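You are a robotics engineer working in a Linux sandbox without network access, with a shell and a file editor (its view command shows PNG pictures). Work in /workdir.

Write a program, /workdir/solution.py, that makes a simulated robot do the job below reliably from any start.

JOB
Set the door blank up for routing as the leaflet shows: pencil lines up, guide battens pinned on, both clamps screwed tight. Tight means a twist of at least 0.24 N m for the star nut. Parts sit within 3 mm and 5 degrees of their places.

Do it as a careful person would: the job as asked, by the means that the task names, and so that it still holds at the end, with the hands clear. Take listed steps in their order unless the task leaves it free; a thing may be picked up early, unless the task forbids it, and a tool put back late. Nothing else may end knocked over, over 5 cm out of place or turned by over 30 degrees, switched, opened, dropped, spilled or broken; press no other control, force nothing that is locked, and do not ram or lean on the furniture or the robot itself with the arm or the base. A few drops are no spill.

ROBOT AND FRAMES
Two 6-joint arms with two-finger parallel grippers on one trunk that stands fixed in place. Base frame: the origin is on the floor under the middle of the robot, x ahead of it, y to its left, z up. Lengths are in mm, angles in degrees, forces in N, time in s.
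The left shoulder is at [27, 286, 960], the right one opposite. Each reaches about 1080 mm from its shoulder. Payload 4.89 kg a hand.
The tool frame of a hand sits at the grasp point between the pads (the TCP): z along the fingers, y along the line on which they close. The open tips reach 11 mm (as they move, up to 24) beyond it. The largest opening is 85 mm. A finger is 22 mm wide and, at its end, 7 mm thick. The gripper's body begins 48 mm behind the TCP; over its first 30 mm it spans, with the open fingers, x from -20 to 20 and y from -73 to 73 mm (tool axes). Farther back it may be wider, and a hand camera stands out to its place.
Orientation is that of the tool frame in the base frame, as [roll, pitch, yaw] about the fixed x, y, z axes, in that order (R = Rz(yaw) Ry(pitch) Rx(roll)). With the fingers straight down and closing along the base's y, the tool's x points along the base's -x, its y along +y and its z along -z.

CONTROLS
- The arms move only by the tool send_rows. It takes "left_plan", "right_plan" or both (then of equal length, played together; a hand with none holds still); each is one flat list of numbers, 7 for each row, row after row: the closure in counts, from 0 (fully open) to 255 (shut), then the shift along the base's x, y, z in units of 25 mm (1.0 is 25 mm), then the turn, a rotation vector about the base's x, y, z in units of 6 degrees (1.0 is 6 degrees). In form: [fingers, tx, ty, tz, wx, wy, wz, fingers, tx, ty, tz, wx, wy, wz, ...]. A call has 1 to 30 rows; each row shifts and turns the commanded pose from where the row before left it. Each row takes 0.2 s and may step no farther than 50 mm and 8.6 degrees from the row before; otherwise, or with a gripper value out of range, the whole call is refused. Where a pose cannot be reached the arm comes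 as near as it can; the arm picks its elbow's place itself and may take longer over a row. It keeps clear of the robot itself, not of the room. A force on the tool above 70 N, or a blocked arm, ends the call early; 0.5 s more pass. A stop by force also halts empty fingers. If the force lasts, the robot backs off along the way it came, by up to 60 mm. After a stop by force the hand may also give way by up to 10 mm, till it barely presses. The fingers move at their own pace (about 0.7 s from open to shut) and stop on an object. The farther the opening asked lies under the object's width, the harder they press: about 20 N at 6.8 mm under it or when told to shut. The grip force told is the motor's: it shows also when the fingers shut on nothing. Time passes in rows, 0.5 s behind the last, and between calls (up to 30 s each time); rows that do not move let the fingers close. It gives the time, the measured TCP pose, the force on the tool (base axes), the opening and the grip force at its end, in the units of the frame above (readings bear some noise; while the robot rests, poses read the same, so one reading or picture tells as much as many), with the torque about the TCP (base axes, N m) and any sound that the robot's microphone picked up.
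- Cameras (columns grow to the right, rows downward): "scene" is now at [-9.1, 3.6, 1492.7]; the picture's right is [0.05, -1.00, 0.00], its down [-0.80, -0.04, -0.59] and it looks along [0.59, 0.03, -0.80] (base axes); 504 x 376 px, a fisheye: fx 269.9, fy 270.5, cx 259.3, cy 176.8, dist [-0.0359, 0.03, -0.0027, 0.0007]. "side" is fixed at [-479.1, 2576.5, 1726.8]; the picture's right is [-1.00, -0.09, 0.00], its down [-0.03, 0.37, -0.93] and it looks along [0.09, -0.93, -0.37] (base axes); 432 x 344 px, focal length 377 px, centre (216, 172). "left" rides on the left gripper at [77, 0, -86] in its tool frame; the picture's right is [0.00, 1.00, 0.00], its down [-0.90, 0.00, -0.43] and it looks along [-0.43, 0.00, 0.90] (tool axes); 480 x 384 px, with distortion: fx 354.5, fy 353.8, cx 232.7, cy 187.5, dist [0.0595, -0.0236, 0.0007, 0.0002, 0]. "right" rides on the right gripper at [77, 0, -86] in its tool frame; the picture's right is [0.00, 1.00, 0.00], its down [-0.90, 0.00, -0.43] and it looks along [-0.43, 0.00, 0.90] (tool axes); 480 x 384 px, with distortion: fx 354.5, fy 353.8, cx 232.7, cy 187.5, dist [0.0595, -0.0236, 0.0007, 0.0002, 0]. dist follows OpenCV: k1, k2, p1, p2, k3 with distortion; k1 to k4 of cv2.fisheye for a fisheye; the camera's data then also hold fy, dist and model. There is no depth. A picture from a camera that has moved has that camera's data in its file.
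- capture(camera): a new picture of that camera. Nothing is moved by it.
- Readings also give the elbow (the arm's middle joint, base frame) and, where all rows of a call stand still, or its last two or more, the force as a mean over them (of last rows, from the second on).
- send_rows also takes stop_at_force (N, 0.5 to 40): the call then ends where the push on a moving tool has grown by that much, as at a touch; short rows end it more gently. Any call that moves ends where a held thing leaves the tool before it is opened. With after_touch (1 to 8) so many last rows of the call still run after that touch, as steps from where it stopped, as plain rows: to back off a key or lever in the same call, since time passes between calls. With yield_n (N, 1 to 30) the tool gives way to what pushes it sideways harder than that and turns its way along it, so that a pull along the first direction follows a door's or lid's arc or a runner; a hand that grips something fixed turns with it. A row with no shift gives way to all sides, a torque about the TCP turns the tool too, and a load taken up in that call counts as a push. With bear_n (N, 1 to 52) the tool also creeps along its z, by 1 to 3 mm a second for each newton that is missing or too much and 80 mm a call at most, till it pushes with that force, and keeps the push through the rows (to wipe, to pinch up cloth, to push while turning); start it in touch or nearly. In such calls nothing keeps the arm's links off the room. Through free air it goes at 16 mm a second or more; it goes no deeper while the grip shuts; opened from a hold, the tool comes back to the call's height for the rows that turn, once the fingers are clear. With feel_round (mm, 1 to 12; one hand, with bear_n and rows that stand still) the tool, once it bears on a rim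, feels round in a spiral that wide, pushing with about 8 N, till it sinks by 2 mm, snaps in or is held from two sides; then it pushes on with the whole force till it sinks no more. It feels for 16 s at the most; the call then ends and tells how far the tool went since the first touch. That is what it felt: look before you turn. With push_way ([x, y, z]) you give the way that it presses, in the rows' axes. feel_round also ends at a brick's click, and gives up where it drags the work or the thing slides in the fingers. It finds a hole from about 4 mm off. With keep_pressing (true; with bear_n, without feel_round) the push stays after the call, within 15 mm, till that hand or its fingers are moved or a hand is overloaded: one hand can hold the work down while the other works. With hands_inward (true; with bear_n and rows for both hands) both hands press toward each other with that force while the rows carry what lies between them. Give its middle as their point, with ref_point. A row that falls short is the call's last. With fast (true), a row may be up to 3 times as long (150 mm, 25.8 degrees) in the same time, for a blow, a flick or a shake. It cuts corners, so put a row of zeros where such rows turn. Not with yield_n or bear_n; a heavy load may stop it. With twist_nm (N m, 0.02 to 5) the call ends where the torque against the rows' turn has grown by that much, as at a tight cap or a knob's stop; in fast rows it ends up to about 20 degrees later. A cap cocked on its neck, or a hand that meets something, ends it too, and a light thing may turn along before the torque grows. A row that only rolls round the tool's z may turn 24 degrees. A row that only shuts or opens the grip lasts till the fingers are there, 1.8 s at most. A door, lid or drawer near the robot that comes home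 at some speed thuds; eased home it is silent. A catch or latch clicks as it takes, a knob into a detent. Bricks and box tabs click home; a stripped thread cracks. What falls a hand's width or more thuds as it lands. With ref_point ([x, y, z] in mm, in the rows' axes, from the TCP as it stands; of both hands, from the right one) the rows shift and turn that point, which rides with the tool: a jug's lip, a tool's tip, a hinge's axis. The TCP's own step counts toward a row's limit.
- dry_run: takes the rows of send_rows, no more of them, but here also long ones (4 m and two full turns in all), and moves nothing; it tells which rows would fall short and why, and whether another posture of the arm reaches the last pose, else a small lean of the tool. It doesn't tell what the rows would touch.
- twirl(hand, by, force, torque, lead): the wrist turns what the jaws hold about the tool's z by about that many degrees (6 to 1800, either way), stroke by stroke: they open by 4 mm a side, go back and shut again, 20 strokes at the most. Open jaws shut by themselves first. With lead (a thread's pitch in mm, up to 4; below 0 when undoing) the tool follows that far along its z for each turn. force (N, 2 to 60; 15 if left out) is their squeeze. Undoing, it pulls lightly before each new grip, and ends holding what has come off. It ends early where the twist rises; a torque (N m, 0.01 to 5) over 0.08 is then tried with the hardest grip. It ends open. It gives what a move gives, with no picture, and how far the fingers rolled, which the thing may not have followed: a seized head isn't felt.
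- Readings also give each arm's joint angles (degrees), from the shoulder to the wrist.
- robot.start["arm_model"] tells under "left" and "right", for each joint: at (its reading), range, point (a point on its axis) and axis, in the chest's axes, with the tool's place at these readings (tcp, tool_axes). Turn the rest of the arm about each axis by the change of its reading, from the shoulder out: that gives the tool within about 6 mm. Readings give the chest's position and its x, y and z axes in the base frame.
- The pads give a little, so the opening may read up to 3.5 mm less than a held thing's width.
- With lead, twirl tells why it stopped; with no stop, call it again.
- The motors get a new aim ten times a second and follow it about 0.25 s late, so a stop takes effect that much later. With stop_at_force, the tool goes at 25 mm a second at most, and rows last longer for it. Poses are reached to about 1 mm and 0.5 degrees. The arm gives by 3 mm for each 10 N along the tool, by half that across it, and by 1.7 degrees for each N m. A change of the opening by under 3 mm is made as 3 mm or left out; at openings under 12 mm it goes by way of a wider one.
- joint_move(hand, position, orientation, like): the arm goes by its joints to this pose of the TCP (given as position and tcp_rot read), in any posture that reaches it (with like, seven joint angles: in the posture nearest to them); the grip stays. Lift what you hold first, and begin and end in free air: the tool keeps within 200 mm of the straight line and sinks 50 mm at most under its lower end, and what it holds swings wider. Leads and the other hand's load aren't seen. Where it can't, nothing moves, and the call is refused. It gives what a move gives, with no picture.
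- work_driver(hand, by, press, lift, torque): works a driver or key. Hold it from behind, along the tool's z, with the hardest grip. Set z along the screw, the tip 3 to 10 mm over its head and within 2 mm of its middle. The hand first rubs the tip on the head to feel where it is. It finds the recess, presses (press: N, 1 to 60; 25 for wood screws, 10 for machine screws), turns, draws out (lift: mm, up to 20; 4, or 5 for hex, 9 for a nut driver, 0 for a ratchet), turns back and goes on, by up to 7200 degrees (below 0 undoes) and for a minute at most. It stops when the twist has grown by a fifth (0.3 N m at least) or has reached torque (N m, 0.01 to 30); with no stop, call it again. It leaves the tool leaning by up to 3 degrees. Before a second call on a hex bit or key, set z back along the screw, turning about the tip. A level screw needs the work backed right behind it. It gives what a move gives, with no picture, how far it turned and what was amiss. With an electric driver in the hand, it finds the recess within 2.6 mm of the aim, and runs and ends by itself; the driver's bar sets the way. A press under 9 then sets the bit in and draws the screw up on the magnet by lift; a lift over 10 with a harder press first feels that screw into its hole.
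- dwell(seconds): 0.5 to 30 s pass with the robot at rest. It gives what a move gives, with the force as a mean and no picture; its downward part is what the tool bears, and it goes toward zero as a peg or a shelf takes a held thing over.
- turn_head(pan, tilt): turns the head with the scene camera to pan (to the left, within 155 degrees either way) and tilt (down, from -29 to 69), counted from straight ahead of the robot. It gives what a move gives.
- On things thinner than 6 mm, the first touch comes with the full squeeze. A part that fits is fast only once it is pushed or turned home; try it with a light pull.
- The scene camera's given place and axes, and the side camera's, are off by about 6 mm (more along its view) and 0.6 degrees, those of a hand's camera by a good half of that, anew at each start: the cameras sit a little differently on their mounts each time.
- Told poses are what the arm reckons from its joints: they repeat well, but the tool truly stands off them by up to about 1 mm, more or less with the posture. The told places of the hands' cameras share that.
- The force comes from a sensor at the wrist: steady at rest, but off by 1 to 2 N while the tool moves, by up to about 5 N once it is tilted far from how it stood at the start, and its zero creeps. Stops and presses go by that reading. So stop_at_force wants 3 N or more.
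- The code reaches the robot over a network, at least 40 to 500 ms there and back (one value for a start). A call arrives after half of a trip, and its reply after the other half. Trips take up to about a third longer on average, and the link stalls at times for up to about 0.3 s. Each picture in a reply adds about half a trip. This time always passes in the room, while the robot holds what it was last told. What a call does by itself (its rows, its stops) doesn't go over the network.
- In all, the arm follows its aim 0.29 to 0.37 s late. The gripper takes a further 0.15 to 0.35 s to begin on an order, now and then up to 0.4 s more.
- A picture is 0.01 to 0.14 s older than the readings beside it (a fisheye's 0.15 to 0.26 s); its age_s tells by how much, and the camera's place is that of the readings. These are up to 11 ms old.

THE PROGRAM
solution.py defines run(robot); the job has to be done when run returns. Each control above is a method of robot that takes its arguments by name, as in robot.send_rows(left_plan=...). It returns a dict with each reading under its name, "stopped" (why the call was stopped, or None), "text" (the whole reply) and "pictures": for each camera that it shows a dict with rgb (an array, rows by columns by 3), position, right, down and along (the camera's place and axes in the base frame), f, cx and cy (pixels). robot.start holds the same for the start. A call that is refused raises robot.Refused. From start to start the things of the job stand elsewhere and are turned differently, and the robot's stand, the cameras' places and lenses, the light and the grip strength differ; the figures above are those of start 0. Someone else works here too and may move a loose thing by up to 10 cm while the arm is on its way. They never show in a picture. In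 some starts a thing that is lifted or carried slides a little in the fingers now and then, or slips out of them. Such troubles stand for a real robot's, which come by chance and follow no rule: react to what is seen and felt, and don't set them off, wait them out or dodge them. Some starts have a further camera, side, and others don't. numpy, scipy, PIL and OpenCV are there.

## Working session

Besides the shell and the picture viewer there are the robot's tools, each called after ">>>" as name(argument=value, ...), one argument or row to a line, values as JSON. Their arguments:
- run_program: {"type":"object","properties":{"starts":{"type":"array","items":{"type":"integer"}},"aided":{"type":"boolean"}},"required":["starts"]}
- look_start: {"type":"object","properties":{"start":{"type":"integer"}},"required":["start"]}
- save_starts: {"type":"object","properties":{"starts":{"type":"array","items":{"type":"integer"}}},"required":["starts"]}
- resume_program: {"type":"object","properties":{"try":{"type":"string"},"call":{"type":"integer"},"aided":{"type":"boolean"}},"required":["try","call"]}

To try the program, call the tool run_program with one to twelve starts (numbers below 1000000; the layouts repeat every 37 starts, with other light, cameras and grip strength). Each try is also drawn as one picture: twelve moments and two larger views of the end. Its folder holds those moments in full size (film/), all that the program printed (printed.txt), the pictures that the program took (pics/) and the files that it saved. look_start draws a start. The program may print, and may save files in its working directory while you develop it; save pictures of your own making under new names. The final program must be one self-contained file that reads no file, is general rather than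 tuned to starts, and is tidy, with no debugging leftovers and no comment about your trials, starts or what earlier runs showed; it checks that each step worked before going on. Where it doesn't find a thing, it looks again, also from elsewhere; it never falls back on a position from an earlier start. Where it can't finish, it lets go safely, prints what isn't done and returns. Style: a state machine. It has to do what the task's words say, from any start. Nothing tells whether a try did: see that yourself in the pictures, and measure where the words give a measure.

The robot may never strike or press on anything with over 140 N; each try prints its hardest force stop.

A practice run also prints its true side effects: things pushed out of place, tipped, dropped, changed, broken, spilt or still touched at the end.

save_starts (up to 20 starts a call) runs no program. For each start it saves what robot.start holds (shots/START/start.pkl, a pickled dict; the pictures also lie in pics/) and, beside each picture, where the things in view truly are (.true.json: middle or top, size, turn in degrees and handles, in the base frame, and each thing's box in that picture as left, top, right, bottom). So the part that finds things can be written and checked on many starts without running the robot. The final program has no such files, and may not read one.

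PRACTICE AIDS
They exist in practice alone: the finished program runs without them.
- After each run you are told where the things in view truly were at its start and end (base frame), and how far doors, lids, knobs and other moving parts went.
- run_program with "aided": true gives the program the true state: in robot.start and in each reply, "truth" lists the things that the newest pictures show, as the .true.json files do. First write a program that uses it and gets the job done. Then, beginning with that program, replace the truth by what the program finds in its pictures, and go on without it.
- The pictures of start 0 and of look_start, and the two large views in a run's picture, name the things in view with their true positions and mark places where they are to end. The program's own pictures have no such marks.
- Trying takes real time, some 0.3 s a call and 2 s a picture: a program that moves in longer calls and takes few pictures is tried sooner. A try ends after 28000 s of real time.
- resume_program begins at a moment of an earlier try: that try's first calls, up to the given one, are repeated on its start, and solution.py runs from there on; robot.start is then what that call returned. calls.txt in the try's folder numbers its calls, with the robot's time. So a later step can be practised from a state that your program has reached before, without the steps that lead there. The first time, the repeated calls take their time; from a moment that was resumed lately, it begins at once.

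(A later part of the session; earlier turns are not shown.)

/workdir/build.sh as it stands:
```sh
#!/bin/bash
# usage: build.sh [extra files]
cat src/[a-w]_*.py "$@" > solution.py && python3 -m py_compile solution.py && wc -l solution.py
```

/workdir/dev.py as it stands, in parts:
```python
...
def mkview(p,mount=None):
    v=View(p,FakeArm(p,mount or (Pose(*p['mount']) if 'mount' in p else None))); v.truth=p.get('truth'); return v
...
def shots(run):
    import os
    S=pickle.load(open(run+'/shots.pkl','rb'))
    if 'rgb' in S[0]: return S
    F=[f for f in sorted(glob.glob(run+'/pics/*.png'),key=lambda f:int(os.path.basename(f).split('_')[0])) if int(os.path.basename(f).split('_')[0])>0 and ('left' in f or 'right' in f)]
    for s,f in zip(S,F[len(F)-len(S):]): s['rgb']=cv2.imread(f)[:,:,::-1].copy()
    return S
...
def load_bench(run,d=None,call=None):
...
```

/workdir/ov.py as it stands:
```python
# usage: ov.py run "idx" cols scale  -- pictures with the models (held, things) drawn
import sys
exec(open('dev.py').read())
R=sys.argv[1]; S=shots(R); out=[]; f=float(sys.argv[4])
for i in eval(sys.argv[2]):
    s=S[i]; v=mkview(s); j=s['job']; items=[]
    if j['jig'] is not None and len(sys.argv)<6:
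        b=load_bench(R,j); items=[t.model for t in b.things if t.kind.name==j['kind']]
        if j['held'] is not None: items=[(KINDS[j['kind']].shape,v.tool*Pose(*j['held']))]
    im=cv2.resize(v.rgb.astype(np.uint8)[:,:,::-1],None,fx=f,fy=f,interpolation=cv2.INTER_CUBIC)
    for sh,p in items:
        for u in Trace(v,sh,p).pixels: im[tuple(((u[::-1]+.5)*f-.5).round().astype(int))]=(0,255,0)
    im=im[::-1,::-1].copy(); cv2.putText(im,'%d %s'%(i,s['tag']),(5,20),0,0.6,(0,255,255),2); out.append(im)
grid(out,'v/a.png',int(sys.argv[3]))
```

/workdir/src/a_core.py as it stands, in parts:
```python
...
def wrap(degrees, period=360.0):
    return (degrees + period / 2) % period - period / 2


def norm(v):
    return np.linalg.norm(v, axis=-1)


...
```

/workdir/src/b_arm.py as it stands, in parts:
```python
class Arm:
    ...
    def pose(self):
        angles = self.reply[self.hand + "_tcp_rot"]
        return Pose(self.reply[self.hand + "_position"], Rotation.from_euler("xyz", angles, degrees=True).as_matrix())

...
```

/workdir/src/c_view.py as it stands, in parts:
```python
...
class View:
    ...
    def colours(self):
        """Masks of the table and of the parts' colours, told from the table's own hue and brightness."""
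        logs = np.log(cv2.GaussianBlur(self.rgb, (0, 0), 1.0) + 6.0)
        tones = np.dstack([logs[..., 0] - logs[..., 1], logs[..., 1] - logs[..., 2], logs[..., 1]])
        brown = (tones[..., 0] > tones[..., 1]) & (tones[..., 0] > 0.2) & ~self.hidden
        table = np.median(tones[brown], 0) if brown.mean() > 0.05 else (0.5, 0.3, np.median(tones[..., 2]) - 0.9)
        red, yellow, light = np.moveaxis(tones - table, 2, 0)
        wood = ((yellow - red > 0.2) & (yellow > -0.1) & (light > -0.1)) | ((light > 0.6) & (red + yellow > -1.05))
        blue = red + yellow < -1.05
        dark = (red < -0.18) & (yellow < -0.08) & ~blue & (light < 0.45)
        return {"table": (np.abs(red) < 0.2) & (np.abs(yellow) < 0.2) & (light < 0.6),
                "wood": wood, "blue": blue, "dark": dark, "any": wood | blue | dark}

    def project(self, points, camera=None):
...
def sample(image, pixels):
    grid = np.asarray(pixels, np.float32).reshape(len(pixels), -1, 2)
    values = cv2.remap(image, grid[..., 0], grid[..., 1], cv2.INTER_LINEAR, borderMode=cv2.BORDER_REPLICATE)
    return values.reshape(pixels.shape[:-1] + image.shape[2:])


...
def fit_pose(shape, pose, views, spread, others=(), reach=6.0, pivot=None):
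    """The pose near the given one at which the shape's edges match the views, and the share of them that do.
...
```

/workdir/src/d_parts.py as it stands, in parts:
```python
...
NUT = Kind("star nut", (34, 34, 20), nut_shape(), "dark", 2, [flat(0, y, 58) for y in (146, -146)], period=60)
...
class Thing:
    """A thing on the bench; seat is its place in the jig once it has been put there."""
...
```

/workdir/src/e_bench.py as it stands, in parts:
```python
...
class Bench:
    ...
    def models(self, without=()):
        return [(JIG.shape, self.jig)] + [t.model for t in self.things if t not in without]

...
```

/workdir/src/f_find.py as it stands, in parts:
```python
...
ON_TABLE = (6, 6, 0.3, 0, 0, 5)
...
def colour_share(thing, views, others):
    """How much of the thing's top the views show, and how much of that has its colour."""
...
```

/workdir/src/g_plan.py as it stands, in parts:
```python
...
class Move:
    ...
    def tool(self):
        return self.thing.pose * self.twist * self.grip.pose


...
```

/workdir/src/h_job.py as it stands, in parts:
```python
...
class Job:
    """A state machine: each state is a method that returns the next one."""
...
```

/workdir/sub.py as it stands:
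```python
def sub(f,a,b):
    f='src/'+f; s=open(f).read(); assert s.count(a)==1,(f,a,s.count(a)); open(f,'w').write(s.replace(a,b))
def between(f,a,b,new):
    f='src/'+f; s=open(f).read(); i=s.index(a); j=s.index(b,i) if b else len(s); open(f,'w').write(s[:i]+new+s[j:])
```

```bash
cd /workdir; cat runs/011_start0/log.txt | cut -c1-1500 | tail -n +3 | head -14
```

```text
[choose@291] left guide pin at (761.5, 488.9, 747.7; yaw 109.14, lean 84.79) [109.14 -39.79 0. ] cost 0.1 (73.0, -108.0, 46.0; yaw 0.00, lean 0.00); [approach] #6; #7; guide pin at (762.2, 488.5, 747.4; yaw 113.42, lean 90.00) [-0.51 0.06 -0.03] [113.42 -45. 0. ] 32; [grasp] at [0.1 -0.4 0.7][0.28 0.12 -0.12]; width 13.90 [0.9 -1.4 -1.5]; [carry] [insert] #8; in hand [-0. -0. -0.1][0.54 0.01 0. ] 0.79; jig [0.1 0.2 -0.1][0. 0. -0.05] 0.90; 0 True [0.3 -0.3 -0. ][0. 0.2 -0.43] [-0.4 -0.4 -0.9]; #9; in hand [-0.7 0.2 -0.2][1.34 3.38 0.09] 0.98; miss [-2.18 -0.44 -0.78] [0.57 -0.35 0.24]; [release] [push_home] #10; pushed True [1.09 0.13 -1.02] [-1. -0.9 3.8]; [check] #11; CHECK guide pin [0.6 -0.4 0.3][0.45 -0.44 0. ] 0.89; 
[choose@317] left guide pin at (623.3, 90.7, 746.9; yaw 124.25, lean 93.17) [-55.75 -3.17 0. ] cost 2.2 None; [approach] #12; #13; guide pin at (623.8, 91.4, 747.4; yaw -58.15, lean 90.00) [-0.14 -0.16 0.03] [-58.15 -45. 0. ] 32; [grasp] at [0.2 -0.9 -0.1][-0.17 -0.11 -0.25]; width 13.90 [-0.7 1.3 0.2]; [carry] [insert] #14; in hand [0. 0. 0.2][-0.38 0.03 0. ] 0.90; jig [-0.1 0.1 -0.2][0. 0. -0.02] 0.78; 0 True [-0.2 -0.7 -0. ][0.23 0.23 -0.11] [0.3 -0.6 -1.3]; #15; in hand [0. -0.1 0. ][0.19 -0.41 -0.01] 0.98; miss [0.06 -0.95 -0.17] [0.12 -0.62 -0.05]; [release] [push_home] #16; pushed True [0.32 0.37 -1.01] [-1.1 -1.1 5.3]; [check] #17; CHECK guide pin [0.1 0.1 -0.2][0.03 0.03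 0. ] 1.00; 
[choose@340] left guide pin at (625.3, 348.9, 747.7; yaw -84.57, lean 92.95) [5.43 -0. -2.95] cost 4.6 None; [approach] #18; #19; guide pin at (626.0, 349.2, 747.4; yaw 102.22, lean 90.00) [-0.03 0.3 0.04] [12.22 8. -0. ] 58; [grasp] at [0.4 -0.6 -0.3][0.21 -0.06 0.21]; width 40.00 [-0.2 0.2 -0.4]; [carry] [lay_down] [let_go] 
[choose@352] right guide pin at (666.1, -39.6, 747.4; yaw 90.00, lean 90.00) [90. -45. -0.] cost 0.1 (-73.0, -108.0, 46.0; yaw 0.00, lean 0.00); [approach] #20; #21; guide pin at (661.0, -40.6, 747.4; yaw 89.13, lean 90.00) [0.29 0.01 0.03] [89.13 -45. 0. ] 32; [grasp] at [0. -0.3 -0.1][0.2 -0.15 -0.19]; width 13.90 [2.1 -2.5 2.8]; [carry] [insert] #22; in hand [-0. 0.1 -0.1][0.72 0.33 -0. ] 0.90; jig [0. -0.1 -0.3][0. 0. 0.07] 0.86; 0 True [0.1 -0.1 -0.4][-0.34 -0.07 0.44] [0.5 -1.1 -1.3]; #23; in hand [0.1 -0. 0. ][0.17 -0.16 -0. ] 0.95; miss [-0.02 -0.32 -0.43] [0.21 -0.03 -0.31]; [release] [push_home] #24; pushed True [0.41 -0.07 -0.66] [-0.4 -1. 6.3]; [check] #25; CHECK guide pin [0.4 0.3 -0.2][0.36 0.03 0. ] 1.00; 
[choose@376] left guide pin at (628.1, 267.5, 747.3; yaw -78.22, lean 90.00) [11.78 -0. 0. ] cost 4.9 None; [approach] #26; #27; guide pin at (627.8, 267.8, 747.4; yaw -79.28, lean 90.00) [-0.54 -0.1 -0.05] [10.72 -0. 0. ] 58; [grasp] at [-0.6 0.3 -0.4][-0.1 -0.02 0.08]; width 40.00 [-0.3 0.2 -0.3]; [carry] [lay_down] [let_go] 
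[choose@389] left guide pin at (666.1, -39.6, 747.4; yaw -90.00, lean 90.00) [-90. -45. 0.] cost 0.0 (-73.0, 108.0, 46.0; yaw 0.00, lean 0.00); [approach] #28; #29; guide pin at (658.1, -40.1, 747.4; yaw -88.97, lean 90.00) [-0.34 -0.01 -0.06] [-88.97 -45. 0. ] 32; [grasp] at [-0.2 0.1 -0.2][-0.3 -0.15 0.02]; width 13.60 [-1.3 1.6 1. ]; [carry] [insert] #30; in hand [-0.1 -0.1 0.1][-0.44 0.12 -0. ] 0.90; jig [-0.3 -0.2 -0.2][0. 0. -0.03] 0.91; 0 True [0.2 0.2 -0.2][-0.21 0.13 0.42] [-0.2 -1.2 -0.8]; #31; in hand [0. 0. -0.][-0.03 0.01 -0. ] 0.95; miss [0.05 0.11 -0.3 ] [0.16 0.41 -0.22]; [release] [push_home] #32; pushed True [0.25 0.2 -1.14] [-1.2 -0.8 6.6]; [check] #33; CHECK guide pin [0.6 0.3 -0.4][0.07 -0.89 -0. ] 1.00; 
[choose@412] right clamp bar at (991.2, -496.1, 740.2; yaw 103.88, lean 0.00) [-76.12 15. 0. ] cost 1.0 (0.0, 146.0, 46.0; yaw 90.00, lean 0.00); [approach] #34; #35; clamp bar at (991.2, -495.7, 739.7; yaw 103.91, lean 0.00) [0.05 0.2 0.01] [-76.09 15. 0. ] 42.00; [grasp] at [0.1 -0.4 0.3][-0.02 0.09 0.06]; width 24.00 [1.2 -0.7 1.5]; [carry] #36; in hand [0.1 -0.4 -0.5][-0.19 -0.04 -0.1 ] 0.98; [seat] #37; in hand [0. 0.4 -0.2][-0.25 0.01 -0.04] 0.96; jig [-0.2 -0.4 0.1][0. 0. -0.06] 0.90; 0 True [0.5 0.3 -0.3][0.04 0.09 -0.11] [0.1 0.2 -1.5]; #38; in hand [-0. -0. -0.][0.06 -0.09 0.09] 0.96; miss [0.22 -0.47 -0.35] [0.25 -0.39 -0.26]; [release] [check] #39; CHECK clamp bar [0.7 -0. -2. ][0.15 0.03 -0.2 ] 0.95; 
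[choose@431] right clamp bar at (671.3, -565.3, 740.2; yaw 2.02, lean 0.00) [2.02 8. -13. ] cost 8.2 None; [approach] #40; #41; clamp bar at (671.2, -565.4, 739.6; yaw 2.15, lean 0.00) [0.21 0.29 -0.41] [2.15 8. -13. ] 32.00; [grasp] at [0.3 0.1 0.2][0.09 0.2 -0.14]; width 24.00 [1. -0.9 1.7]; [carry] [lay_down] [let_go] 
[choose@443] right clamp bar at (666.1, -40.3, 740.4; yaw 0.00, lean 0.00) [0. -0. 0.] cost 0.2 (0.0, -146.0, 46.0; yaw 90.00, lean 0.00); [approach] #42; #43; clamp bar at (665.7, -41.1, 739.5; yaw -1.41, lean 0.00) [-0.07 -0.03 -0.51] [-1.41 -0. 0. ] 42.00; [grasp] at [0.1 0.1 0.2][0.1 -0. 0.01]; width 24.00 [-0.5 0.4 0.2]; [carry] #44; in hand [0.2 -0. -0. ][-0.08 0.54 -0.08] 0.95; [seat] #45; in hand [0. 0.3 -0.2][0.38 0.07 0.12] 0.94; jig [0.2 -0.2 0.1][0. 0. -0.] 0.92; 0 True [0. 0.2 -0.7][-0.06 0.18 -0.13] [-0.2 -1.1 -0.1]; #46; in hand [0.1 -0. -0.3][-0.08 -0.24 -0.05] 0.93; miss [0.06 -0.19 -1.21] [0.18 0.12 -0.92]; [release] [check] #47; CHECK clamp bar [0. -0. -2.2][-0.76 -0.01 -0.34] 0.88; 
[choose@461] right star nut at (734.0, -428.4, 740.4; yaw 47.88, lean 0.00) [-12.12 -0. 0. ] cost 2.0 None; [approach] #48; #49; SETBACK the star nut has moved; 
[choose@466] right star nut at (733.6, -428.5, 740.2; yaw 46.67, lean 0.00) [-13.33 -0. 0. ] cost 2.0 None; [approach] #50; #51; SETBACK the star nut has moved; 
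[choose@471] right star nut at (733.8, -429.1, 740.5; yaw 46.78, lean 0.00) [-13.22 -0. 0. ] cost 2.0 None; [approach] #52; #53; SETBACK the star nut has moved; 
[choose@476] right star nut at (733.8, -428.6, 740.3; yaw 46.61, lean 0.00) [-13.39 -0. 0. ] cost 2.0 None; [approach] #54; #55; SETBACK the star nut has moved; 
[choose@481] right star nut at (733.6, -428.7, 740.2; yaw 46.09, lean 0.00) [-13.91 -0. 0. ] cost 2.0 None; [approach] #56; #57; SETBACK the star nut has moved; 
```

```bash
cd /workdir; cat runs/011_start0/log.txt | tail -n +17 | grep -v "has moved" | grep -v "^left_\|^right_[pjetg]\|^chest\|^head\|^right joints" | cut -c1-900; python3 ov.py runs/011_start0 "[39,48,49,51]" 4 1.0
```

```text
[choose@506] right star nut at (733.8, -428.5, 739.6; yaw 46.30, lean 0.00) [-13.7 -0. 0. ] cost 2.0 None; [approach] #66; #67; star nut at (734.1, -429.4, 739.5; yaw 47.34, lean 0.00) [0.3 -0.67 0.11] [-12.66 -0. 0. ] 50.50; [grasp] at [0.7 0. 0.4][0.41 0.01 -0.04]; width 34.90 [0.9 -0.8 1. ]; [carry] [lay_down] [let_go] 
[choose@518] left star nut at (666.1, -40.3, 740.4; yaw 0.00, lean 0.00) [0. -0. 0.] cost 0.0 (0.0, 146.0, 58.0; yaw 0.00, lean 0.00); [approach] #68; #69; star nut at (665.9, -39.9, 741.0; yaw 0.08, lean 0.00) [-0.33 -0.11 0.12] [0.08 -0. 0. ] 50.50; [grasp] at [-0.3 0.4 -0.1][-0.1 -0.2 -0.48]; width 34.90 [0.5 -0.7 -0.4]; [carry] #70; in hand [-0.3 0. 0.1][0.22 -0.36 0.28] 0.93; [seat] #71; in hand [0.1 0. -0.1][0.18 -0.11 0.01] 0.89; jig [0.3 0.4 -0.3][0. 0. -0.01] 0.82; 12 False [-0.2 -0. 2.1][0.01 -0.17 -0.01] [0.4 -0.8 -1.4]; #72; in hand [0.3 0.1 -0.3][0.16 -0.02 -0.01] 0.90; miss [0.07 0. 1.71] [0.16 0.06 1.88]; [release] [screw] clock: 1004.1
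right_contact_force: [1.1, -0.7, 0.4]
right_mean force: [1.26, -0.6, 0.39]
fingers rolled: 1060.0
strokes: 7; clock: 1071.5
right_contact_force: [1.1, -0.6, 0.5]
right_mean force: [1.23, -0.55, 0.46]
fingers rolled: 900.0
strokes: 6; clock: 1120.5
right_contact_force: [1.2, -0.3, 0.6]
right_mean force: [1.24, -0.44, 0.58]
fingers rolled: 380.0
strokes: 5
stopped: the twist at the wrist rose to the torque asked for; [check] #73; CHECK star nut [0. -0.2 0.5][-0.04 -0. -2.55] 0.51; 
[choose@539] right star nut at (625.8, -414.8, 740.3; yaw 23.15, lean 0.00) [-36.85 -0. 0. ] cost 0.0 (0.0, -146.0, 58.0; yaw 0.00, lean 0.00); [approach] #74; #75; star nut at (625.7, -414.9, 740.3; yaw 23.16, lean 0.00) [-0.09 -0.42 0.05] [-36.84 -0. 0. ] 50.50; [grasp] at [0.5 0.5 -0.1][-0.12 -0.16 0.14]; width 34.90 [0.5 -0.6 1.6]; [carry] #76; in hand [0.1 0. 0.1][0.16 -0.24 -0.1 ] 0.90; [seat] #77; in hand [2.4 -0.1 -2.7][0.41 1.55 0.01] 0.88; jig [0. 0. -0.1][0. 0. -0.01] 0.87; 12 True [0.2 -0. 1. ][-0.12 -0.35 0.05] [1.1 -0.9 4.1]; #78; in hand [0.2 0. -0.3][0.2 0.05 0.27] 0.89; miss [0.48 -0.22 0.65] [0.73 -0.02 0.88]; [release] [screw] clock: 1223.8
right_contact_force: [0.1, -0.7, 0.8]
right_mean force: [0.12, -0.79, 0.98]
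fingers rolled: 1040.0
strokes: 7; clock: 1289.7
right_contact_force: [0.8, -0.1, 0.9]
right_mean force: [0.68, -0.14, 0.88]
fingers rolled: 900.0
strokes: 6; clock: 1339.1
right_contact_force: [0.5, -0.4, 0.5]
right_mean force: [0.39, -0.53, 0.41]
fingers rolled: 405.0
strokes: 5
stopped: the twist at the wrist rose to the torque asked for; [check] #79; CHECK star nut [-0.2 -0.1 1.3][-0.25 -0.3 3.72] 0.91; 
[choose@560] [finish]
```

View /workdir/v/a.png

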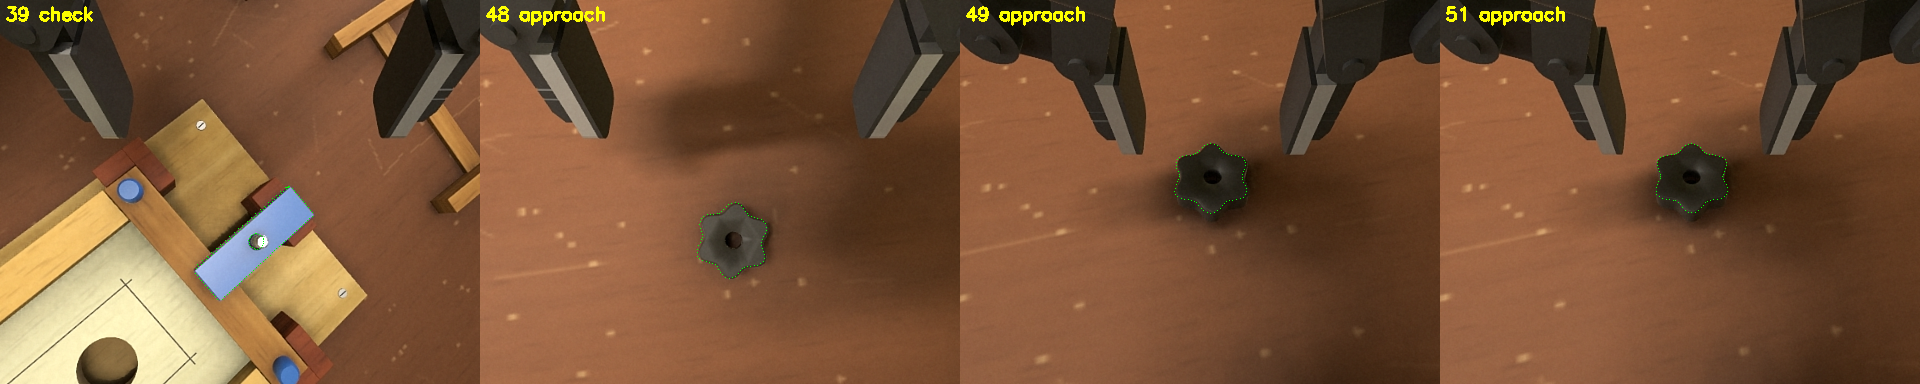

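```bash
cd /workdir; python3 - <<'E'
exec(open('dev.py').read())
R='runs/011_start0'; S=shots(R)
for i in (48,49,51,53,67,69,75):
    s=S[i]; v=mkview(s); b=load_bench(R,s['job']); t=min((t for t in b.things if t.kind is NUT),key=lambda t:norm(t.pose.p-v.tool.p))
    o=b.models([t]); p,sup=fit_pose(NUT.shape,t.pose,[v],ON_TABLE,o,7.0)
    px=v.project(p([(10,0,19),(-10,0,19),(0,10,19),(0,-10,19),(40,0,0)])); 
    print(i,sup,colour_share(Thing(NUT,p),[v],o),p.p-t.pose.p,wrap(p.yaw-t.pose.yaw),sample(v.rgb,px).round().tolist())
E
grep -A25 "screw\]" runs/011_start0/log.txt | head -30 | cut -c1-160 | tail -24 | grep -v "^right\|^chest\|^head"
```

```text
48 0.8806683421134949 (np.float64(1.0), np.float64(0.8666666666666667)) [-0.46 -0.12 -0.14] -1.2090042880909664 [[74.0, 68.0, 58.0], [85.0, 79.0, 70.0], [65.0, 59.0, 51.0], [78.0, 73.0, 63.0], [145.0, 96.0, 65.0]]
49 0.8957371115684509 (np.float64(1.0), np.float64(0.5666666666666667)) [-0.16 -0.79  0.04] 0.5251227888811059 [[33.0, 29.0, 18.0], [38.0, 35.0, 26.0], [32.0, 29.0, 19.0], [47.0, 42.0, 35.0], [137.0, 87.0, 55.0]]
51 0.8780554533004761 (np.float64(1.0), np.float64(0.6)) [-0.15  0.   -0.04] 0.5208712327180365 [[34.0, 30.0, 19.0], [40.0, 36.0, 27.0], [36.0, 31.0, 22.0], [48.0, 43.0, 35.0], [145.0, 93.0, 61.0]]
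53 0.9306882619857788 (np.float64(1.0), np.float64(0.6)) [-0.22 -0.71  0.02] 1.0915118960568009 [[35.0, 31.0, 18.0], [43.0, 38.0, 29.0], [33.0, 30.0, 21.0], [50.0, 46.0, 38.0], [144.0, 92.0, 60.0]]
67 0.9130237102508545 (np.float64(1.0), np.float64(0.6666666666666666)) [ 0.3  -0.67  0.11] 0.0882385034985873 [[32.0, 28.0, 18.0], [40.0, 36.0, 27.0], [32.0, 29.0, 20.0], [49.0, 45.0, 37.0], [141.0, 90.0, 59.0]]
69 0.9325819611549377 (np.float64(1.0), np.float64(0.7333333333333333)) [-0.33 -0.11  0.12] 0.1486040465717906 [[65.0, 61.0, 53.0], [35.0, 29.0, 22.0], [27.0, 22.0, 13.0], [36.0, 31.0, 25.0], [143.0, 88.0, 60.0]]
75 0.9303633570671082 (np.float64(1.0), np.float64(0.6666666666666666)) [-0.09 -0.42  0.05] 0.08563396124768019 [[33.0, 30.0, 20.0], [41.0, 37.0, 28.0], [38.0, 34.0, 26.0], [43.0, 40.0, 33.0], [120.0, 75.0, 49.0]]
left_gripper_width: 52.0
left_grasp_force: 0.0
left_joint angles: [12.5, 55.9, 0.0, 49.0, 104.6, 89.1, -147.4]
left_elbow: [402.1, 336.9, 1198.2]
fingers rolled: 1060.0
strokes: 7; clock: 1071.5
left_position: [840.5, 106.4, 853.1]
left_tcp_rot: [-179.6, 0.3, 20.5]
--
[choose@539] right star nut at (625.8, -414.8, 740.3; yaw 23.15, lean 0.00) [-36.85 -0. 0. ] cost 0.0 (0.0, -146.0, 58.0; yaw 0.00, lean 0.00); [approach] #74; 
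left_position: [479.2, 419.8, 1119.4]
left_tcp_rot: [179.9, 0.2, 179.7]
```

```bash
cd /workdir; python3 - <<'E'
from sub import *
sub('c_view.py','dark = (red < -0.18) & (yellow < -0.08) & ~blue & (light < 0.45)','dark = (red < -0.18) & ((yellow < -0.08) | (light < -0.5)) & ~blue & (light < 0.45)')
E
cat > src/z_survey.py <<'E'
def _stop(self): return None
_stop.__name__='choose'; Job.choose=_stop
E
./build.sh src/x_exp.py src/z_survey.py
```

```text
1624 solution.py
```

>>> run_program(
  starts=[3,5,6,11,12,17,22,24,26,28,29,33],
  aided=true,
)

```text
start 3: the program ran to its end; ended at 60 s after 33 calls; force stops 0; side effects: none; picture: runs/012_start3/film.png
truly, at the start (base frame, mm): door blank middle [933.0, 348.0, 768.0], turned 7.0 degrees; guide pin middle [730.0, 362.0, 747.0], turned 38.0 degrees; guide pin middle [817.0, 502.0, 747.0], turned -177.0 degrees; guide pin middle [710.0, 511.0, 747.0], turned 58.0 degrees; guide pin middle [795.0, 214.0, 747.0], turned -99.0 degrees; backing strip middle [664.0, 134.0, 749.0], turned -93.0 degrees; long guide batten middle [862.0, -228.0, 748.0], turned -7.0 degrees; short guide batten middle [887.0, -384.0, 748.0], turned 92.0 degrees; clamp bar middle [771.0, -522.0, 746.0], turned -65.0 degrees; backing strip middle [667.0, -128.0, 749.0], turned -83.0 degrees; long guide batten middle [855.0, -284.0, 748.0], turned 0.0 degrees; short guide batten middle [912.0, -498.0, 748.0], turned 104.0 degrees; clamp bar middle [887.0, -337.0, 746.0], turned -171.0 degrees; star nut middle [657.0, -375.0, 750.0], turned -44.0 degrees; star nut middle [648.0, -303.0, 750.0], turned 21.0 degrees; guide pin block middle [670.0, 365.0, 751.0], turned -90.0 degrees
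truly, at the end (base frame, mm): door blank middle [933.0, 348.0, 768.0], turned 7.0 degrees; backing strip middle [664.0, 134.0, 749.0], turned -93.0 degrees; long guide batten middle [862.0, -228.0, 748.0], turned -7.0 degrees; short guide batten middle [887.0, -384.0, 748.0], turned 92.0 degrees; backing strip middle [667.0, -128.0, 749.0], turned -83.0 degrees; long guide batten middle [855.0, -284.0, 748.0], turned 0.0 degrees; short guide batten middle [912.0, -498.0, 748.0], turned 104.0 degrees; leaflet middle [1123.0, -29.0, 873.0], turned -86.0 degrees; guide pin block middle [670.0, 365.0, 751.0], turned -90.0 degrees
seated 0 calls 33 real 109 []

start 5: the program ran to its end; ended at 63 s after 33 calls; force stops 0; side effects: none; picture: runs/012_start5/film.png
truly, at the start (base frame, mm): door blank middle [850.0, 275.0, 768.0], turned 0.0 degrees; guide pin middle [714.0, 425.0, 747.0], turned -21.0 degrees; guide pin middle [658.0, 412.0, 747.0], turned -97.0 degrees; guide pin middle [773.0, 450.0, 747.0], turned -43.0 degrees; guide pin middle [603.0, 195.0, 747.0], turned 142.0 degrees; backing strip middle [685.0, 87.0, 749.0], turned -80.0 degrees; long guide batten middle [964.0, -32.0, 748.0], turned 86.0 degrees; short guide batten middle [1011.0, -309.0, 748.0], turned 87.0 degrees; clamp bar middle [653.0, -356.0, 746.0], turned -94.0 degrees; backing strip middle [670.0, -175.0, 749.0], turned -90.0 degrees; long guide batten middle [868.0, -538.0, 748.0], turned -159.0 degrees; short guide batten middle [915.0, -413.0, 748.0], turned -114.0 degrees; clamp bar middle [786.0, -358.0, 746.0], turned -67.0 degrees; star nut middle [643.0, -447.0, 750.0], turned 101.0 degrees; star nut middle [718.0, -337.0, 750.0], turned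 -18.0 degrees; guide pin block middle [670.0, 315.0, 751.0], turned -90.0 degrees
truly, at the end (base frame, mm): door blank middle [850.0, 275.0, 768.0], turned 0.0 degrees; backing strip middle [685.0, 87.0, 749.0], turned -80.0 degrees; long guide batten middle [964.0, -32.0, 748.0], turned 86.0 degrees; backing strip middle [670.0, -175.0, 749.0], turned -90.0 degrees; long guide batten middle [868.0, -538.0, 748.0], turned -159.0 degrees; leaflet middle [1143.0, 55.0, 873.0], turned -95.0 degrees; guide pin block middle [670.0, 315.0, 751.0], turned -90.0 degrees
seated 0 calls 33 real 117 []

start 6: the program ran to its end; ended at 57 s after 33 calls; force stops 0; side effects: none; picture: runs/012_start6/film.png
truly, at the start (base frame, mm): door blank middle [896.0, 301.0, 768.0], turned -2.0 degrees; guide pin middle [735.0, 101.0, 762.0], turned -88.0 degrees; guide pin middle [704.0, 435.0, 747.0], turned 57.0 degrees; guide pin middle [615.0, 294.0, 747.0], turned 28.0 degrees; guide pin middle [609.0, 11.0, 747.0], turned -105.0 degrees; backing strip middle [670.0, 95.0, 749.0], turned -90.0 degrees; long guide batten middle [893.0, -258.0, 748.0], turned 3.0 degrees; short guide batten middle [825.0, -400.0, 748.0], turned -90.0 degrees; clamp bar middle [749.0, -524.0, 746.0], turned -22.0 degrees; backing strip middle [667.0, -212.0, 749.0], turned -78.0 degrees; long guide batten middle [900.0, -333.0, 748.0], turned -2.0 degrees; short guide batten middle [866.0, -443.0, 748.0], turned -91.0 degrees; clamp bar middle [867.0, -507.0, 746.0], turned 172.0 degrees; star nut middle [744.0, -451.0, 750.0], turned -176.0 degrees; star nut middle [689.0, -439.0, 750.0], turned 105.0 degrees; guide pin block middle [670.0, 315.0, 751.0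], turned -90.0 degrees
truly, at the end (base frame, mm): door blank middle [896.0, 301.0, 768.0], turned -2.0 degrees; guide pin middle [735.0, 101.0, 762.0], turned -88.0 degrees; guide pin middle [704.0, 435.0, 747.0], turned 57.0 degrees; guide pin middle [615.0, 294.0, 747.0], turned 28.0 degrees; guide pin middle [609.0, 11.0, 747.0], turned -105.0 degrees; backing strip middle [670.0, 95.0, 749.0], turned -90.0 degrees; long guide batten middle [893.0, -258.0, 748.0], turned 3.0 degrees; short guide batten middle [825.0, -400.0, 748.0], turned -90.0 degrees; backing strip middle [667.0, -212.0, 749.0], turned -78.0 degrees; long guide batten middle [900.0, -333.0, 748.0], turned -2.0 degrees; leaflet middle [1140.0, 78.0, 873.0], turned -89.0 degrees; guide pin block middle [670.0, 315.0, 751.0], turned -90.0 degrees
seated 0 calls 33 real 109 []

start 11: the program ran to its end; ended at 63 s after 33 calls; force stops 0; side effects: none; picture: runs/012_start11/film.png
truly, at the start (base frame, mm): door blank middle [850.0, 275.0, 768.0], turned 0.0 degrees; guide pin middle [799.0, 396.0, 747.0], turned -108.0 degrees; guide pin middle [709.0, 295.0, 747.0], turned 174.0 degrees; guide pin middle [777.0, 175.0, 747.0], turned 122.0 degrees; guide pin middle [746.0, 440.0, 747.0], turned -15.0 degrees; backing strip middle [667.0, 92.0, 749.0], turned -92.0 degrees; long guide batten middle [862.0, -269.0, 748.0], turned 7.0 degrees; short guide batten middle [946.0, -394.0, 748.0], turned -92.0 degrees; clamp bar middle [718.0, -473.0, 746.0], turned 16.0 degrees; backing strip middle [672.0, -179.0, 749.0], turned -82.0 degrees; long guide batten middle [885.0, -327.0, 748.0], turned -2.0 degrees; short guide batten middle [907.0, -442.0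, 748.0], turned -91.0 degrees; clamp bar middle [823.0, -492.0, 746.0], turned 169.0 degrees; star nut middle [1001.0, -505.0, 750.0], turned 97.0 degrees; star nut middle [698.0, -396.0, 750.0], turned -155.0 degrees; guide pin block middle [670.0, 315.0, 751.0], turned -90.0 degrees
truly, at the end (base frame, mm): door blank middle [850.0, 275.0, 768.0], turned 0.0 degrees; guide pin middle [777.0, 175.0, 747.0], turned 122.0 degrees; backing strip middle [667.0, 92.0, 749.0], turned -92.0 degrees; long guide batten middle [862.0, -269.0, 748.0], turned 7.0 degrees; short guide batten middle [946.0, -394.0, 748.0], turned -92.0 degrees; backing strip middle [672.0, -179.0, 749.0], turned -82.0 degrees; long guide batten middle [885.0, -327.0, 748.0], turned -2.0 degrees; short guide batten middle [907.0, -442.0, 748.0], turned -91.0 degrees; leaflet middle [1154.0, 5.0, 873.0], turned -87.0 degrees; guide pin block middle [670.0, 315.0, 751.0], turned -90.0 degrees
seated 0 calls 33 real 117 []

start 12: the program ran to its end; ended at 68 s after 33 calls; force stops 0; side effects: none; picture: runs/012_start12/film.png
truly, at the start (base frame, mm): door blank middle [935.0, 302.0, 768.0], turned -4.0 degrees; guide pin middle [893.0, 164.0, 747.0], turned 108.0 degrees; guide pin middle [765.0, 422.0, 747.0], turned 161.0 degrees; guide pin middle [738.0, 369.0, 747.0], turned -114.0 degrees; guide pin middle [690.0, 258.0, 747.0], turned -107.0 degrees; backing strip middle [649.0, 108.0, 749.0], turned -87.0 degrees; long guide batten middle [885.0, -273.0, 748.0], turned 7.0 degrees; short guide batten middle [857.0, -389.0, 748.0], turned -91.0 degrees; clamp bar middle [663.0, -414.0, 746.0], turned -77.0 degrees; backing strip middle [678.0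, -190.0, 749.0], turned -87.0 degrees; long guide batten middle [861.0, -343.0, 748.0], turned -1.0 degrees; short guide batten middle [1055.0, -430.0, 748.0], turned -27.0 degrees; clamp bar middle [726.0, -470.0, 746.0], turned -103.0 degrees; star nut middle [887.0, -447.0, 750.0], turned 147.0 degrees; star nut middle [648.0, -516.0, 750.0], turned -35.0 degrees; guide pin block middle [737.0, 288.0, 751.0], turned -101.0 degrees
truly, at the end (base frame, mm): door blank middle [935.0, 302.0, 768.0], turned -4.0 degrees; backing strip middle [649.0, 108.0, 749.0], turned -87.0 degrees; long guide batten middle [885.0, -273.0, 748.0], turned 7.0 degrees; backing strip middle [678.0, -190.0, 749.0], turned -87.0 degrees; long guide batten middle [861.0, -343.0, 748.0], turned -1.0 degrees; short guide batten middle [1055.0, -430.0, 748.0], turned -27.0 degrees; star nut middle [648.0, -516.0, 750.0], turned -35.0 degrees; leaflet middle [1136.0, -67.0, 873.0], turned -92.0 degrees; guide pin block middle [737.0, 288.0, 751.0], turned -101.0 degrees
truly, parts that move: green box right inner wall turns from 90 (shut) to 0 (open) degrees: 0 at the start, 0 to 0 on the way, 0 at the end
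seated 0 calls 33 real 114 []

start 17: the program ran to its end; ended at 60 s after 33 calls; force stops 0; side effects: none; picture: runs/012_start17/film.png
truly, at the start (base frame, mm): door blank middle [895.0, 303.0, 768.0], turned 18.0 degrees; guide pin middle [706.0, 324.0, 747.0], turned 23.0 degrees; guide pin middle [718.0, 503.0, 747.0], turned -28.0 degrees; guide pin middle [693.0, 420.0, 747.0], turned -123.0 degrees; guide pin middle [859.0, 193.0, 747.0], turned -102.0 degrees; backing strip middle [677.0, 107.0, 749.0], turned -90.0 degrees; long guide batten middle [881.0, -254.0, 748.0], turned 3.0 degrees; short guide batten middle [697.0, -562.0, 748.0], turned 78.0 degrees; clamp bar middle [719.0, -410.0, 746.0], turned -98.0 degrees; backing strip middle [683.0, -207.0, 749.0], turned -94.0 degrees; long guide batten middle [906.0, -331.0, 748.0], turned 12.0 degrees; short guide batten middle [891.0, -543.0, 748.0], turned 121.0 degrees; clamp bar middle [992.0, -402.0, 746.0], turned 4.0 degrees; star nut middle [785.0, -427.0, 750.0], turned -4.0 degrees; star nut middle [633.0, -490.0, 750.0], turned 142.0 degrees; guide pin block middle [670.0, 315.0, 751.0], turned -90.0 degrees
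truly, at the end (base frame, mm): door blank middle [895.0, 303.0, 768.0], turned 18.0 degrees; backing strip middle [677.0, 107.0, 749.0], turned -90.0 degrees; long guide batten middle [881.0, -254.0, 748.0], turned 3.0 degrees; short guide batten middle [697.0, -562.0, 748.0], turned 78.0 degrees; backing strip middle [683.0, -207.0, 749.0], turned -94.0 degrees; short guide batten middle [891.0, -543.0, 748.0], turned 121.0 degrees; leaflet middle [1138.0, -60.0, 873.0], turned -95.0 degrees; guide pin block middle [670.0, 315.0, 751.0], turned -90.0 degrees
seated 0 calls 33 real 104 []

start 22: the program ran to its end; ended at 65 s after 33 calls; force stops 0; side effects: none; picture: runs/012_start22/film.png
truly, at the start (base frame, mm): door blank middle [921.0, 313.0, 768.0], turned -12.0 degrees; guide pin middle [853.0, 168.0, 747.0], turned 99.0 degrees; guide pin middle [617.0, 258.0, 747.0], turned 136.0 degrees; guide pin middle [916.0, 163.0, 747.0], turned -100.0 degrees; guide pin middle [677.0, 221.0, 747.0], turned -69.0 degrees; backing strip middle [679.0, 71.0, 749.0], turned -86.0 degrees; long guide batten middle [999.0, -287.0, 748.0], turned -1.0 degrees; short guide batten middle [931.0, -391.0, 748.0], turned -91.0 degrees; clamp bar middle [653.0, -414.0, 746.0], turned -86.0 degrees; backing strip middle [639.0, -210.0, 749.0], turned 93.0 degrees; long guide batten middle [834.0, -340.0, 748.0], turned 4.0 degrees; short guide batten middle [908.0, -436.0, 748.0], turned -90.0 degrees; clamp bar middle [935.0, -516.0, 746.0], turned 56.0 degrees; star nut middle [758.0, -476.0, 750.0], turned 110.0 degrees; star nut middle [758.0, -417.0, 750.0], turned -79.0 degrees; guide pin block middle [670.0, 315.0, 751.0], turned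 -90.0 degrees
truly, at the end (base frame, mm): door blank middle [921.0, 313.0, 768.0], turned -12.0 degrees; backing strip middle [679.0, 71.0, 749.0], turned -86.0 degrees; long guide batten middle [999.0, -287.0, 748.0], turned -1.0 degrees; short guide batten middle [931.0, -391.0, 748.0], turned -91.0 degrees; backing strip middle [639.0, -210.0, 749.0], turned 93.0 degrees; long guide batten middle [834.0, -340.0, 748.0], turned 4.0 degrees; leaflet middle [1079.0, -27.0, 873.0], turned -91.0 degrees; guide pin block middle [670.0, 315.0, 751.0], turned -90.0 degrees
seated 0 calls 33 real 101 []

start 24: the program ran to its end; ended at 64 s after 33 calls; force stops 0; side effects: none; picture: runs/012_start24/film.png
truly, at the start (base frame, mm): door blank middle [937.0, 303.0, 768.0], turned 8.0 degrees; guide pin middle [615.0, 264.0, 747.0], turned -155.0 degrees; guide pin middle [648.0, 452.0, 747.0], turned -74.0 degrees; guide pin middle [721.0, 56.0, 747.0], turned -159.0 degrees; backing strip middle [655.0, 82.0, 749.0], turned -92.0 degrees; long guide batten middle [852.0, -281.0, 748.0], turned 5.0 degrees; short guide batten middle [974.0, -386.0, 748.0], turned -86.0 degrees; clamp bar middle [692.0, -527.0, 746.0], turned -30.0 degrees; backing strip middle [685.0, -187.0, 749.0], turned -89.0 degrees; long guide batten middle [855.0, -334.0, 748.0], turned 0.0 degrees; short guide batten middle [893.0, -440.0, 748.0], turned -91.0 degrees; clamp bar middle [719.0, -414.0, 746.0], turned -97.0 degrees; star nut middle [891.0, -548.0, 750.0], turned -48.0 degrees; star nut middle [634.0, -371.0, 750.0], turned -11.0 degrees; guide pin block middle [670.0, 315.0, 751.0], turned -90.0 degrees
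truly, at the end (base frame, mm): door blank middle [937.0, 303.0, 768.0], turned 8.0 degrees; guide pin middle [721.0, 56.0, 747.0], turned -159.0 degrees; backing strip middle [655.0, 82.0, 749.0], turned -92.0 degrees; backing strip middle [685.0, -187.0, 749.0], turned -89.0 degrees; short guide batten middle [893.0, -440.0, 748.0], turned -91.0 degrees; leaflet middle [1120.0, -48.0, 873.0], turned -83.0 degrees; guide pin block middle [670.0, 315.0, 751.0], turned -90.0 degrees
seated 0 calls 33 real 106 []

start 26: the program ran to its end; ended at 60 s after 33 calls; force stops 0; side effects: none; picture: runs/012_start26/film.png
truly, at the start (base frame, mm): door blank middle [878.0, 272.0, 768.0], turned 0.0 degrees; guide pin middle [710.0, 432.0, 747.0], turned -126.0 degrees; guide pin middle [729.0, 318.0, 759.0], turned -37.0 degrees; guide pin middle [641.0, 263.0, 747.0], turned -15.0 degrees; guide pin middle [768.0, 428.0, 747.0], turned -19.0 degrees; backing strip middle [670.0, 98.0, 749.0], turned -79.0 degrees; long guide batten middle [856.0, -276.0, 748.0], turned -5.0 degrees; short guide batten middle [849.0, -388.0, 748.0], turned -89.0 degrees; clamp bar middle [830.0, -540.0, 746.0], turned -151.0 degrees; backing strip middle [683.0, -175.0, 749.0], turned -87.0 degrees; long guide batten middle [846.0, -333.0, 748.0], turned -4.0 degrees; short guide batten middle [1032.0, -461.0, 748.0], turned -165.0 degrees; clamp bar middle [647.0, -509.0, 746.0], turned -12.0 degrees; star nut middle [756.0, -461.0, 750.0], turned 168.0 degrees; star nut middle [680.0, -435.0, 750.0], turned 29.0 degrees; guide pin block middle [705.0, 320.0, 751.0], turned -92.0 degrees
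truly, at the end (base frame, mm): door blank middle [878.0, 272.0, 768.0], turned 0.0 degrees; backing strip middle [670.0, 98.0, 749.0], turned -79.0 degrees; long guide batten middle [856.0, -276.0, 748.0], turned -5.0 degrees; short guide batten middle [849.0, -388.0, 748.0], turned -89.0 degrees; backing strip middle [683.0, -175.0, 749.0], turned -87.0 degrees; long guide batten middle [846.0, -333.0, 748.0], turned -4.0 degrees; short guide batten middle [1032.0, -461.0, 748.0], turned -165.0 degrees; clamp bar middle [647.0, -509.0, 746.0], turned -12.0 degrees; leaflet middle [1130.0, -116.0, 873.0], turned -84.0 degrees; guide pin block middle [705.0, 320.0, 751.0], turned -92.0 degrees
seated 0 calls 33 real 104 []

start 28: the program ran to its end; ended at 60 s after 33 calls; force stops 0; side effects: none; picture: runs/012_start28/film.png
truly, at the start (base frame, mm): door blank middle [921.0, 314.0, 768.0], turned -16.0 degrees; guide pin middle [613.0, 170.0, 747.0], turned 173.0 degrees; guide pin middle [725.0, 44.0, 753.0], turned -112.0 degrees; guide pin middle [614.0, 266.0, 747.0], turned -46.0 degrees; guide pin middle [619.0, 36.0, 747.0], turned 44.0 degrees; backing strip middle [670.0, 95.0, 749.0], turned -90.0 degrees; long guide batten middle [986.0, -281.0, 748.0], turned 177.0 degrees; short guide batten middle [895.0, -388.0, 748.0], turned -90.0 degrees; clamp bar middle [706.0, -428.0, 746.0], turned -93.0 degrees; backing strip middle [647.0, -170.0, 749.0], turned -93.0 degrees; long guide batten middle [849.0, -332.0, 748.0], turned -3.0 degrees; clamp bar middle [790.0, -497.0, 746.0], turned -122.0 degrees; star nut middle [807.0, -260.0, 750.0], turned -118.0 degrees; star nut middle [651.0, -422.0, 750.0], turned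 174.0 degrees; guide pin block middle [670.0, 315.0, 751.0], turned -90.0 degrees
truly, at the end (base frame, mm): door blank middle [921.0, 314.0, 768.0], turned -16.0 degrees; guide pin middle [725.0, 44.0, 753.0], turned -112.0 degrees; guide pin middle [619.0, 36.0, 747.0], turned 44.0 degrees; backing strip middle [670.0, 95.0, 749.0], turned -90.0 degrees; long guide batten middle [986.0, -281.0, 748.0], turned 177.0 degrees; backing strip middle [647.0, -170.0, 749.0], turned -93.0 degrees; long guide batten middle [849.0, -332.0, 748.0], turned -3.0 degrees; leaflet middle [1060.0, -34.0, 873.0], turned -88.0 degrees; guide pin block middle [670.0, 315.0, 751.0], turned -90.0 degrees
seated 0 calls 33 real 105 []

start 29: the program ran to its end; ended at 70 s after 33 calls; force stops 0; side effects: none; picture: runs/012_start29/film.png
truly, at the start (base frame, mm): door blank middle [858.0, 271.0, 768.0], turned -2.0 degrees; guide pin middle [613.0, 261.0, 747.0], turned 116.0 degrees; guide pin middle [746.0, 436.0, 747.0], turned -43.0 degrees; guide pin middle [707.0, 337.0, 747.0], turned -34.0 degrees; guide pin middle [725.0, 94.0, 747.0], turned -153.0 degrees; backing strip middle [640.0, 90.0, 749.0], turned -98.0 degrees; long guide batten middle [843.0, -265.0, 748.0], turned 7.0 degrees; short guide batten middle [775.0, -557.0, 748.0], turned -59.0 degrees; clamp bar middle [615.0, -244.0, 746.0], turned -88.0 degrees; backing strip middle [670.0, -175.0, 749.0], turned -90.0 degrees; long guide batten middle [855.0, -334.0, 748.0], turned 0.0 degrees; short guide batten middle [774.0, -407.0, 748.0], turned -79.0 degrees; clamp bar middle [903.0, -533.0, 746.0], turned 59.0 degrees; star nut middle [698.0, -342.0, 750.0],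 turned -77.0 degrees; star nut middle [624.0, -533.0, 750.0], turned 131.0 degrees; guide pin block middle [670.0, 315.0, 751.0], turned -90.0 degrees
truly, at the end (base frame, mm): door blank middle [858.0, 271.0, 768.0], turned -2.0 degrees; guide pin middle [725.0, 94.0, 747.0], turned -153.0 degrees; backing strip middle [640.0, 90.0, 749.0], turned -98.0 degrees; long guide batten middle [843.0, -265.0, 748.0], turned 7.0 degrees; short guide batten middle [775.0, -557.0, 748.0], turned -59.0 degrees; backing strip middle [670.0, -175.0, 749.0], turned -90.0 degrees; long guide batten middle [855.0, -334.0, 748.0], turned 0.0 degrees; short guide batten middle [774.0, -407.0, 748.0], turned -79.0 degrees; star nut middle [624.0, -533.0, 750.0], turned 131.0 degrees; leaflet middle [1100.0, -152.0, 873.0], turned -92.0 degrees; guide pin block middle [670.0, 315.0, 751.0], turned -90.0 degrees
seated 0 calls 33 real 123 []

start 33: the program ran to its end; ended at 67 s after 33 calls; force stops 0; side effects: none; picture: runs/012_start33/film.png
truly, at the start (base frame, mm): door blank middle [958.0, 294.0, 768.0], turned 12.0 degrees; guide pin middle [732.0, 443.0, 747.0], turned 106.0 degrees; guide pin middle [693.0, 327.0, 747.0], turned -143.0 degrees; guide pin middle [672.0, 413.0, 747.0], turned -53.0 degrees; guide pin middle [635.0, -69.0, 747.0], turned -99.0 degrees; backing strip middle [659.0, 103.0, 749.0], turned -81.0 degrees; long guide batten middle [904.0, -271.0, 748.0], turned 5.0 degrees; short guide batten middle [895.0, -388.0, 748.0], turned -90.0 degrees; clamp bar middle [703.0, -542.0, 746.0], turned -30.0 degrees; backing strip middle [651.0, -229.0, 749.0], turned -105.0 degrees; long guide batten middle [898.0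, -332.0, 748.0], turned 0.0 degrees; short guide batten middle [1060.0, -494.0, 748.0], turned 164.0 degrees; clamp bar middle [830.0, -462.0, 746.0], turned -114.0 degrees; star nut middle [742.0, -344.0, 750.0], turned 96.0 degrees; star nut middle [718.0, -440.0, 750.0], turned 144.0 degrees; guide pin block middle [757.0, 247.0, 751.0], turned -103.0 degrees
truly, at the end (base frame, mm): door blank middle [958.0, 294.0, 768.0], turned 12.0 degrees; guide pin middle [672.0, 413.0, 747.0], turned -53.0 degrees; guide pin middle [635.0, -69.0, 747.0], turned -99.0 degrees; backing strip middle [659.0, 103.0, 749.0], turned -81.0 degrees; long guide batten middle [904.0, -271.0, 748.0], turned 5.0 degrees; short guide batten middle [895.0, -388.0, 748.0], turned -90.0 degrees; clamp bar middle [703.0, -542.0, 746.0], turned -30.0 degrees; backing strip middle [651.0, -229.0, 749.0], turned -105.0 degrees; long guide batten middle [898.0, -332.0, 748.0], turned 0.0 degrees; short guide batten middle [1060.0, -494.0, 748.0], turned 164.0 degrees; leaflet middle [1155.0, -100.0, 873.0], turned -89.0 degrees; guide pin block middle [757.0, 247.0, 751.0], turned -103.0 degrees
seated 0 calls 33 real 102 []
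```

```bash
cd /workdir; for d in runs/012_*; do echo $d $(sed 's/#[0-9]*;//g' $d/log.txt | tr '\n' ' ' | cut -c20-260); done
```

```text
runs/012_start11 y] left [-0.45 2.48 4.08] (839.5, -40.5, 755.4; yaw -0.03, lean 0.00) 0.93; right [1.51 0.32 -3.14] (839.2, -39.7, 755.7; yaw 0.03, lean 0.00) 0.93; 740.52 -659.00 596.00 16; [choose@33]
runs/012_start12 y] left [1.61 0.69 -0.47] (840.2, -40.2, 755.7; yaw -0.06, lean 0.00) 0.93; right [2.8 0.09 0.69] (839.9, -40.0, 755.3; yaw -0.02, lean 0.00) 0.85; 740.53 -659.00 596.00 16; [choose@33]
runs/012_start17 y] left [0.33 -0.08 -5.01] (840.5, -40.1, 755.5; yaw 0.02, lean 0.00) 0.93; right [-2.15 0.88 2.37] (840.6, -40.8, 756.0; yaw -0.06, lean 0.00) 0.86; 740.73 -661.00 596.00 15; [choose@33]
runs/012_start22 y] left [-4.61 0.48 2.85] (839.5, -39.5, 754.8; yaw -0.02, lean 0.00) 0.92; right [0.35 0.96 4.58] (839.7, -39.7, 755.4; yaw -0.08, lean 0.00) 0.91; 740.10 -659.00 594.00 16; [choose@33]
runs/012_start24 y] left [-2.68 -1.01 3.42] (839.8, -40.5, 754.9; yaw -0.08, lean 0.00) 0.91; right [-0. 2.16 1.36] (840.3, -40.4, 755.3; yaw -0.04, lean 0.00) 0.91; 740.09 -659.00 596.00 16; [choose@33]
runs/012_start26 y] left [2.13 -1.21 -0.18] (840.5, -39.8, 754.6; yaw -0.03, lean 0.00) 0.91; right [-5.09 1.69 4.39] (839.7, -39.5, 755.9; yaw 0.02, lean 0.00) 0.89; 740.22 -657.00 596.00 16; [choose@33]
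runs/012_start28 y] left [1.29 2.63 -2.87] (839.8, -40.5, 754.8; yaw -0.03, lean 0.00) 0.93; right [0.94 -2.49 0.75] (840.2, -40.6, 755.8; yaw -0.08, lean 0.00) 0.92; 740.29 -659.00 596.00 16; [choose@33]
runs/012_start29 y] left [3.02 0.96 -1.64] (840.5, -39.0, 754.6; yaw 0.05, lean 0.00) 0.88; right [-2.12 1.77 1.85] (840.3, -40.2, 756.1; yaw -0.04, lean 0.00) 0.92; 740.35 -659.00 596.00 16; [choose@33]
runs/012_start3 y] left [0.52 2.5 0.99] (839.8, 9.3, 755.4; yaw -0.04, lean 0.00) 0.90; right [-2.96 -3.29 5.68] (838.9, 9.9, 755.0; yaw 0.03, lean 0.00) 0.94; 740.22 -609.00 596.00 16; [choose@33]
runs/012_start33 y] left [2.47 -3.07 -5.17] (839.8, -40.7, 754.9; yaw -0.01, lean 0.00) 0.86; right [-1.39 0.51 -0.92] (839.2, -39.4, 755.6; yaw 0.07, lean 0.00) 0.91; 740.24 -659.00 596.00 16; [choose@33]
runs/012_start5 y] left [-1.49 1.06 0.87] (840.2, -39.6, 755.3; yaw -0.00, lean 0.00) 0.93; right [-3.29 -1.74 3.27] (839.7, -39.3, 755.7; yaw -0.01, lean 0.00) 0.90; 740.53 -657.00 596.00 15; [choose@33]
runs/012_start6 y] left [1.09 0.23 -0.96] (839.8, -40.5, 754.8; yaw -0.04, lean 0.00) 0.91; right [6.49 -2.78 -3.68] (840.2, -40.1, 755.1; yaw -0.01, lean 0.00) 0.91; 739.96 -659.00 596.00 16; [choose@33]
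```

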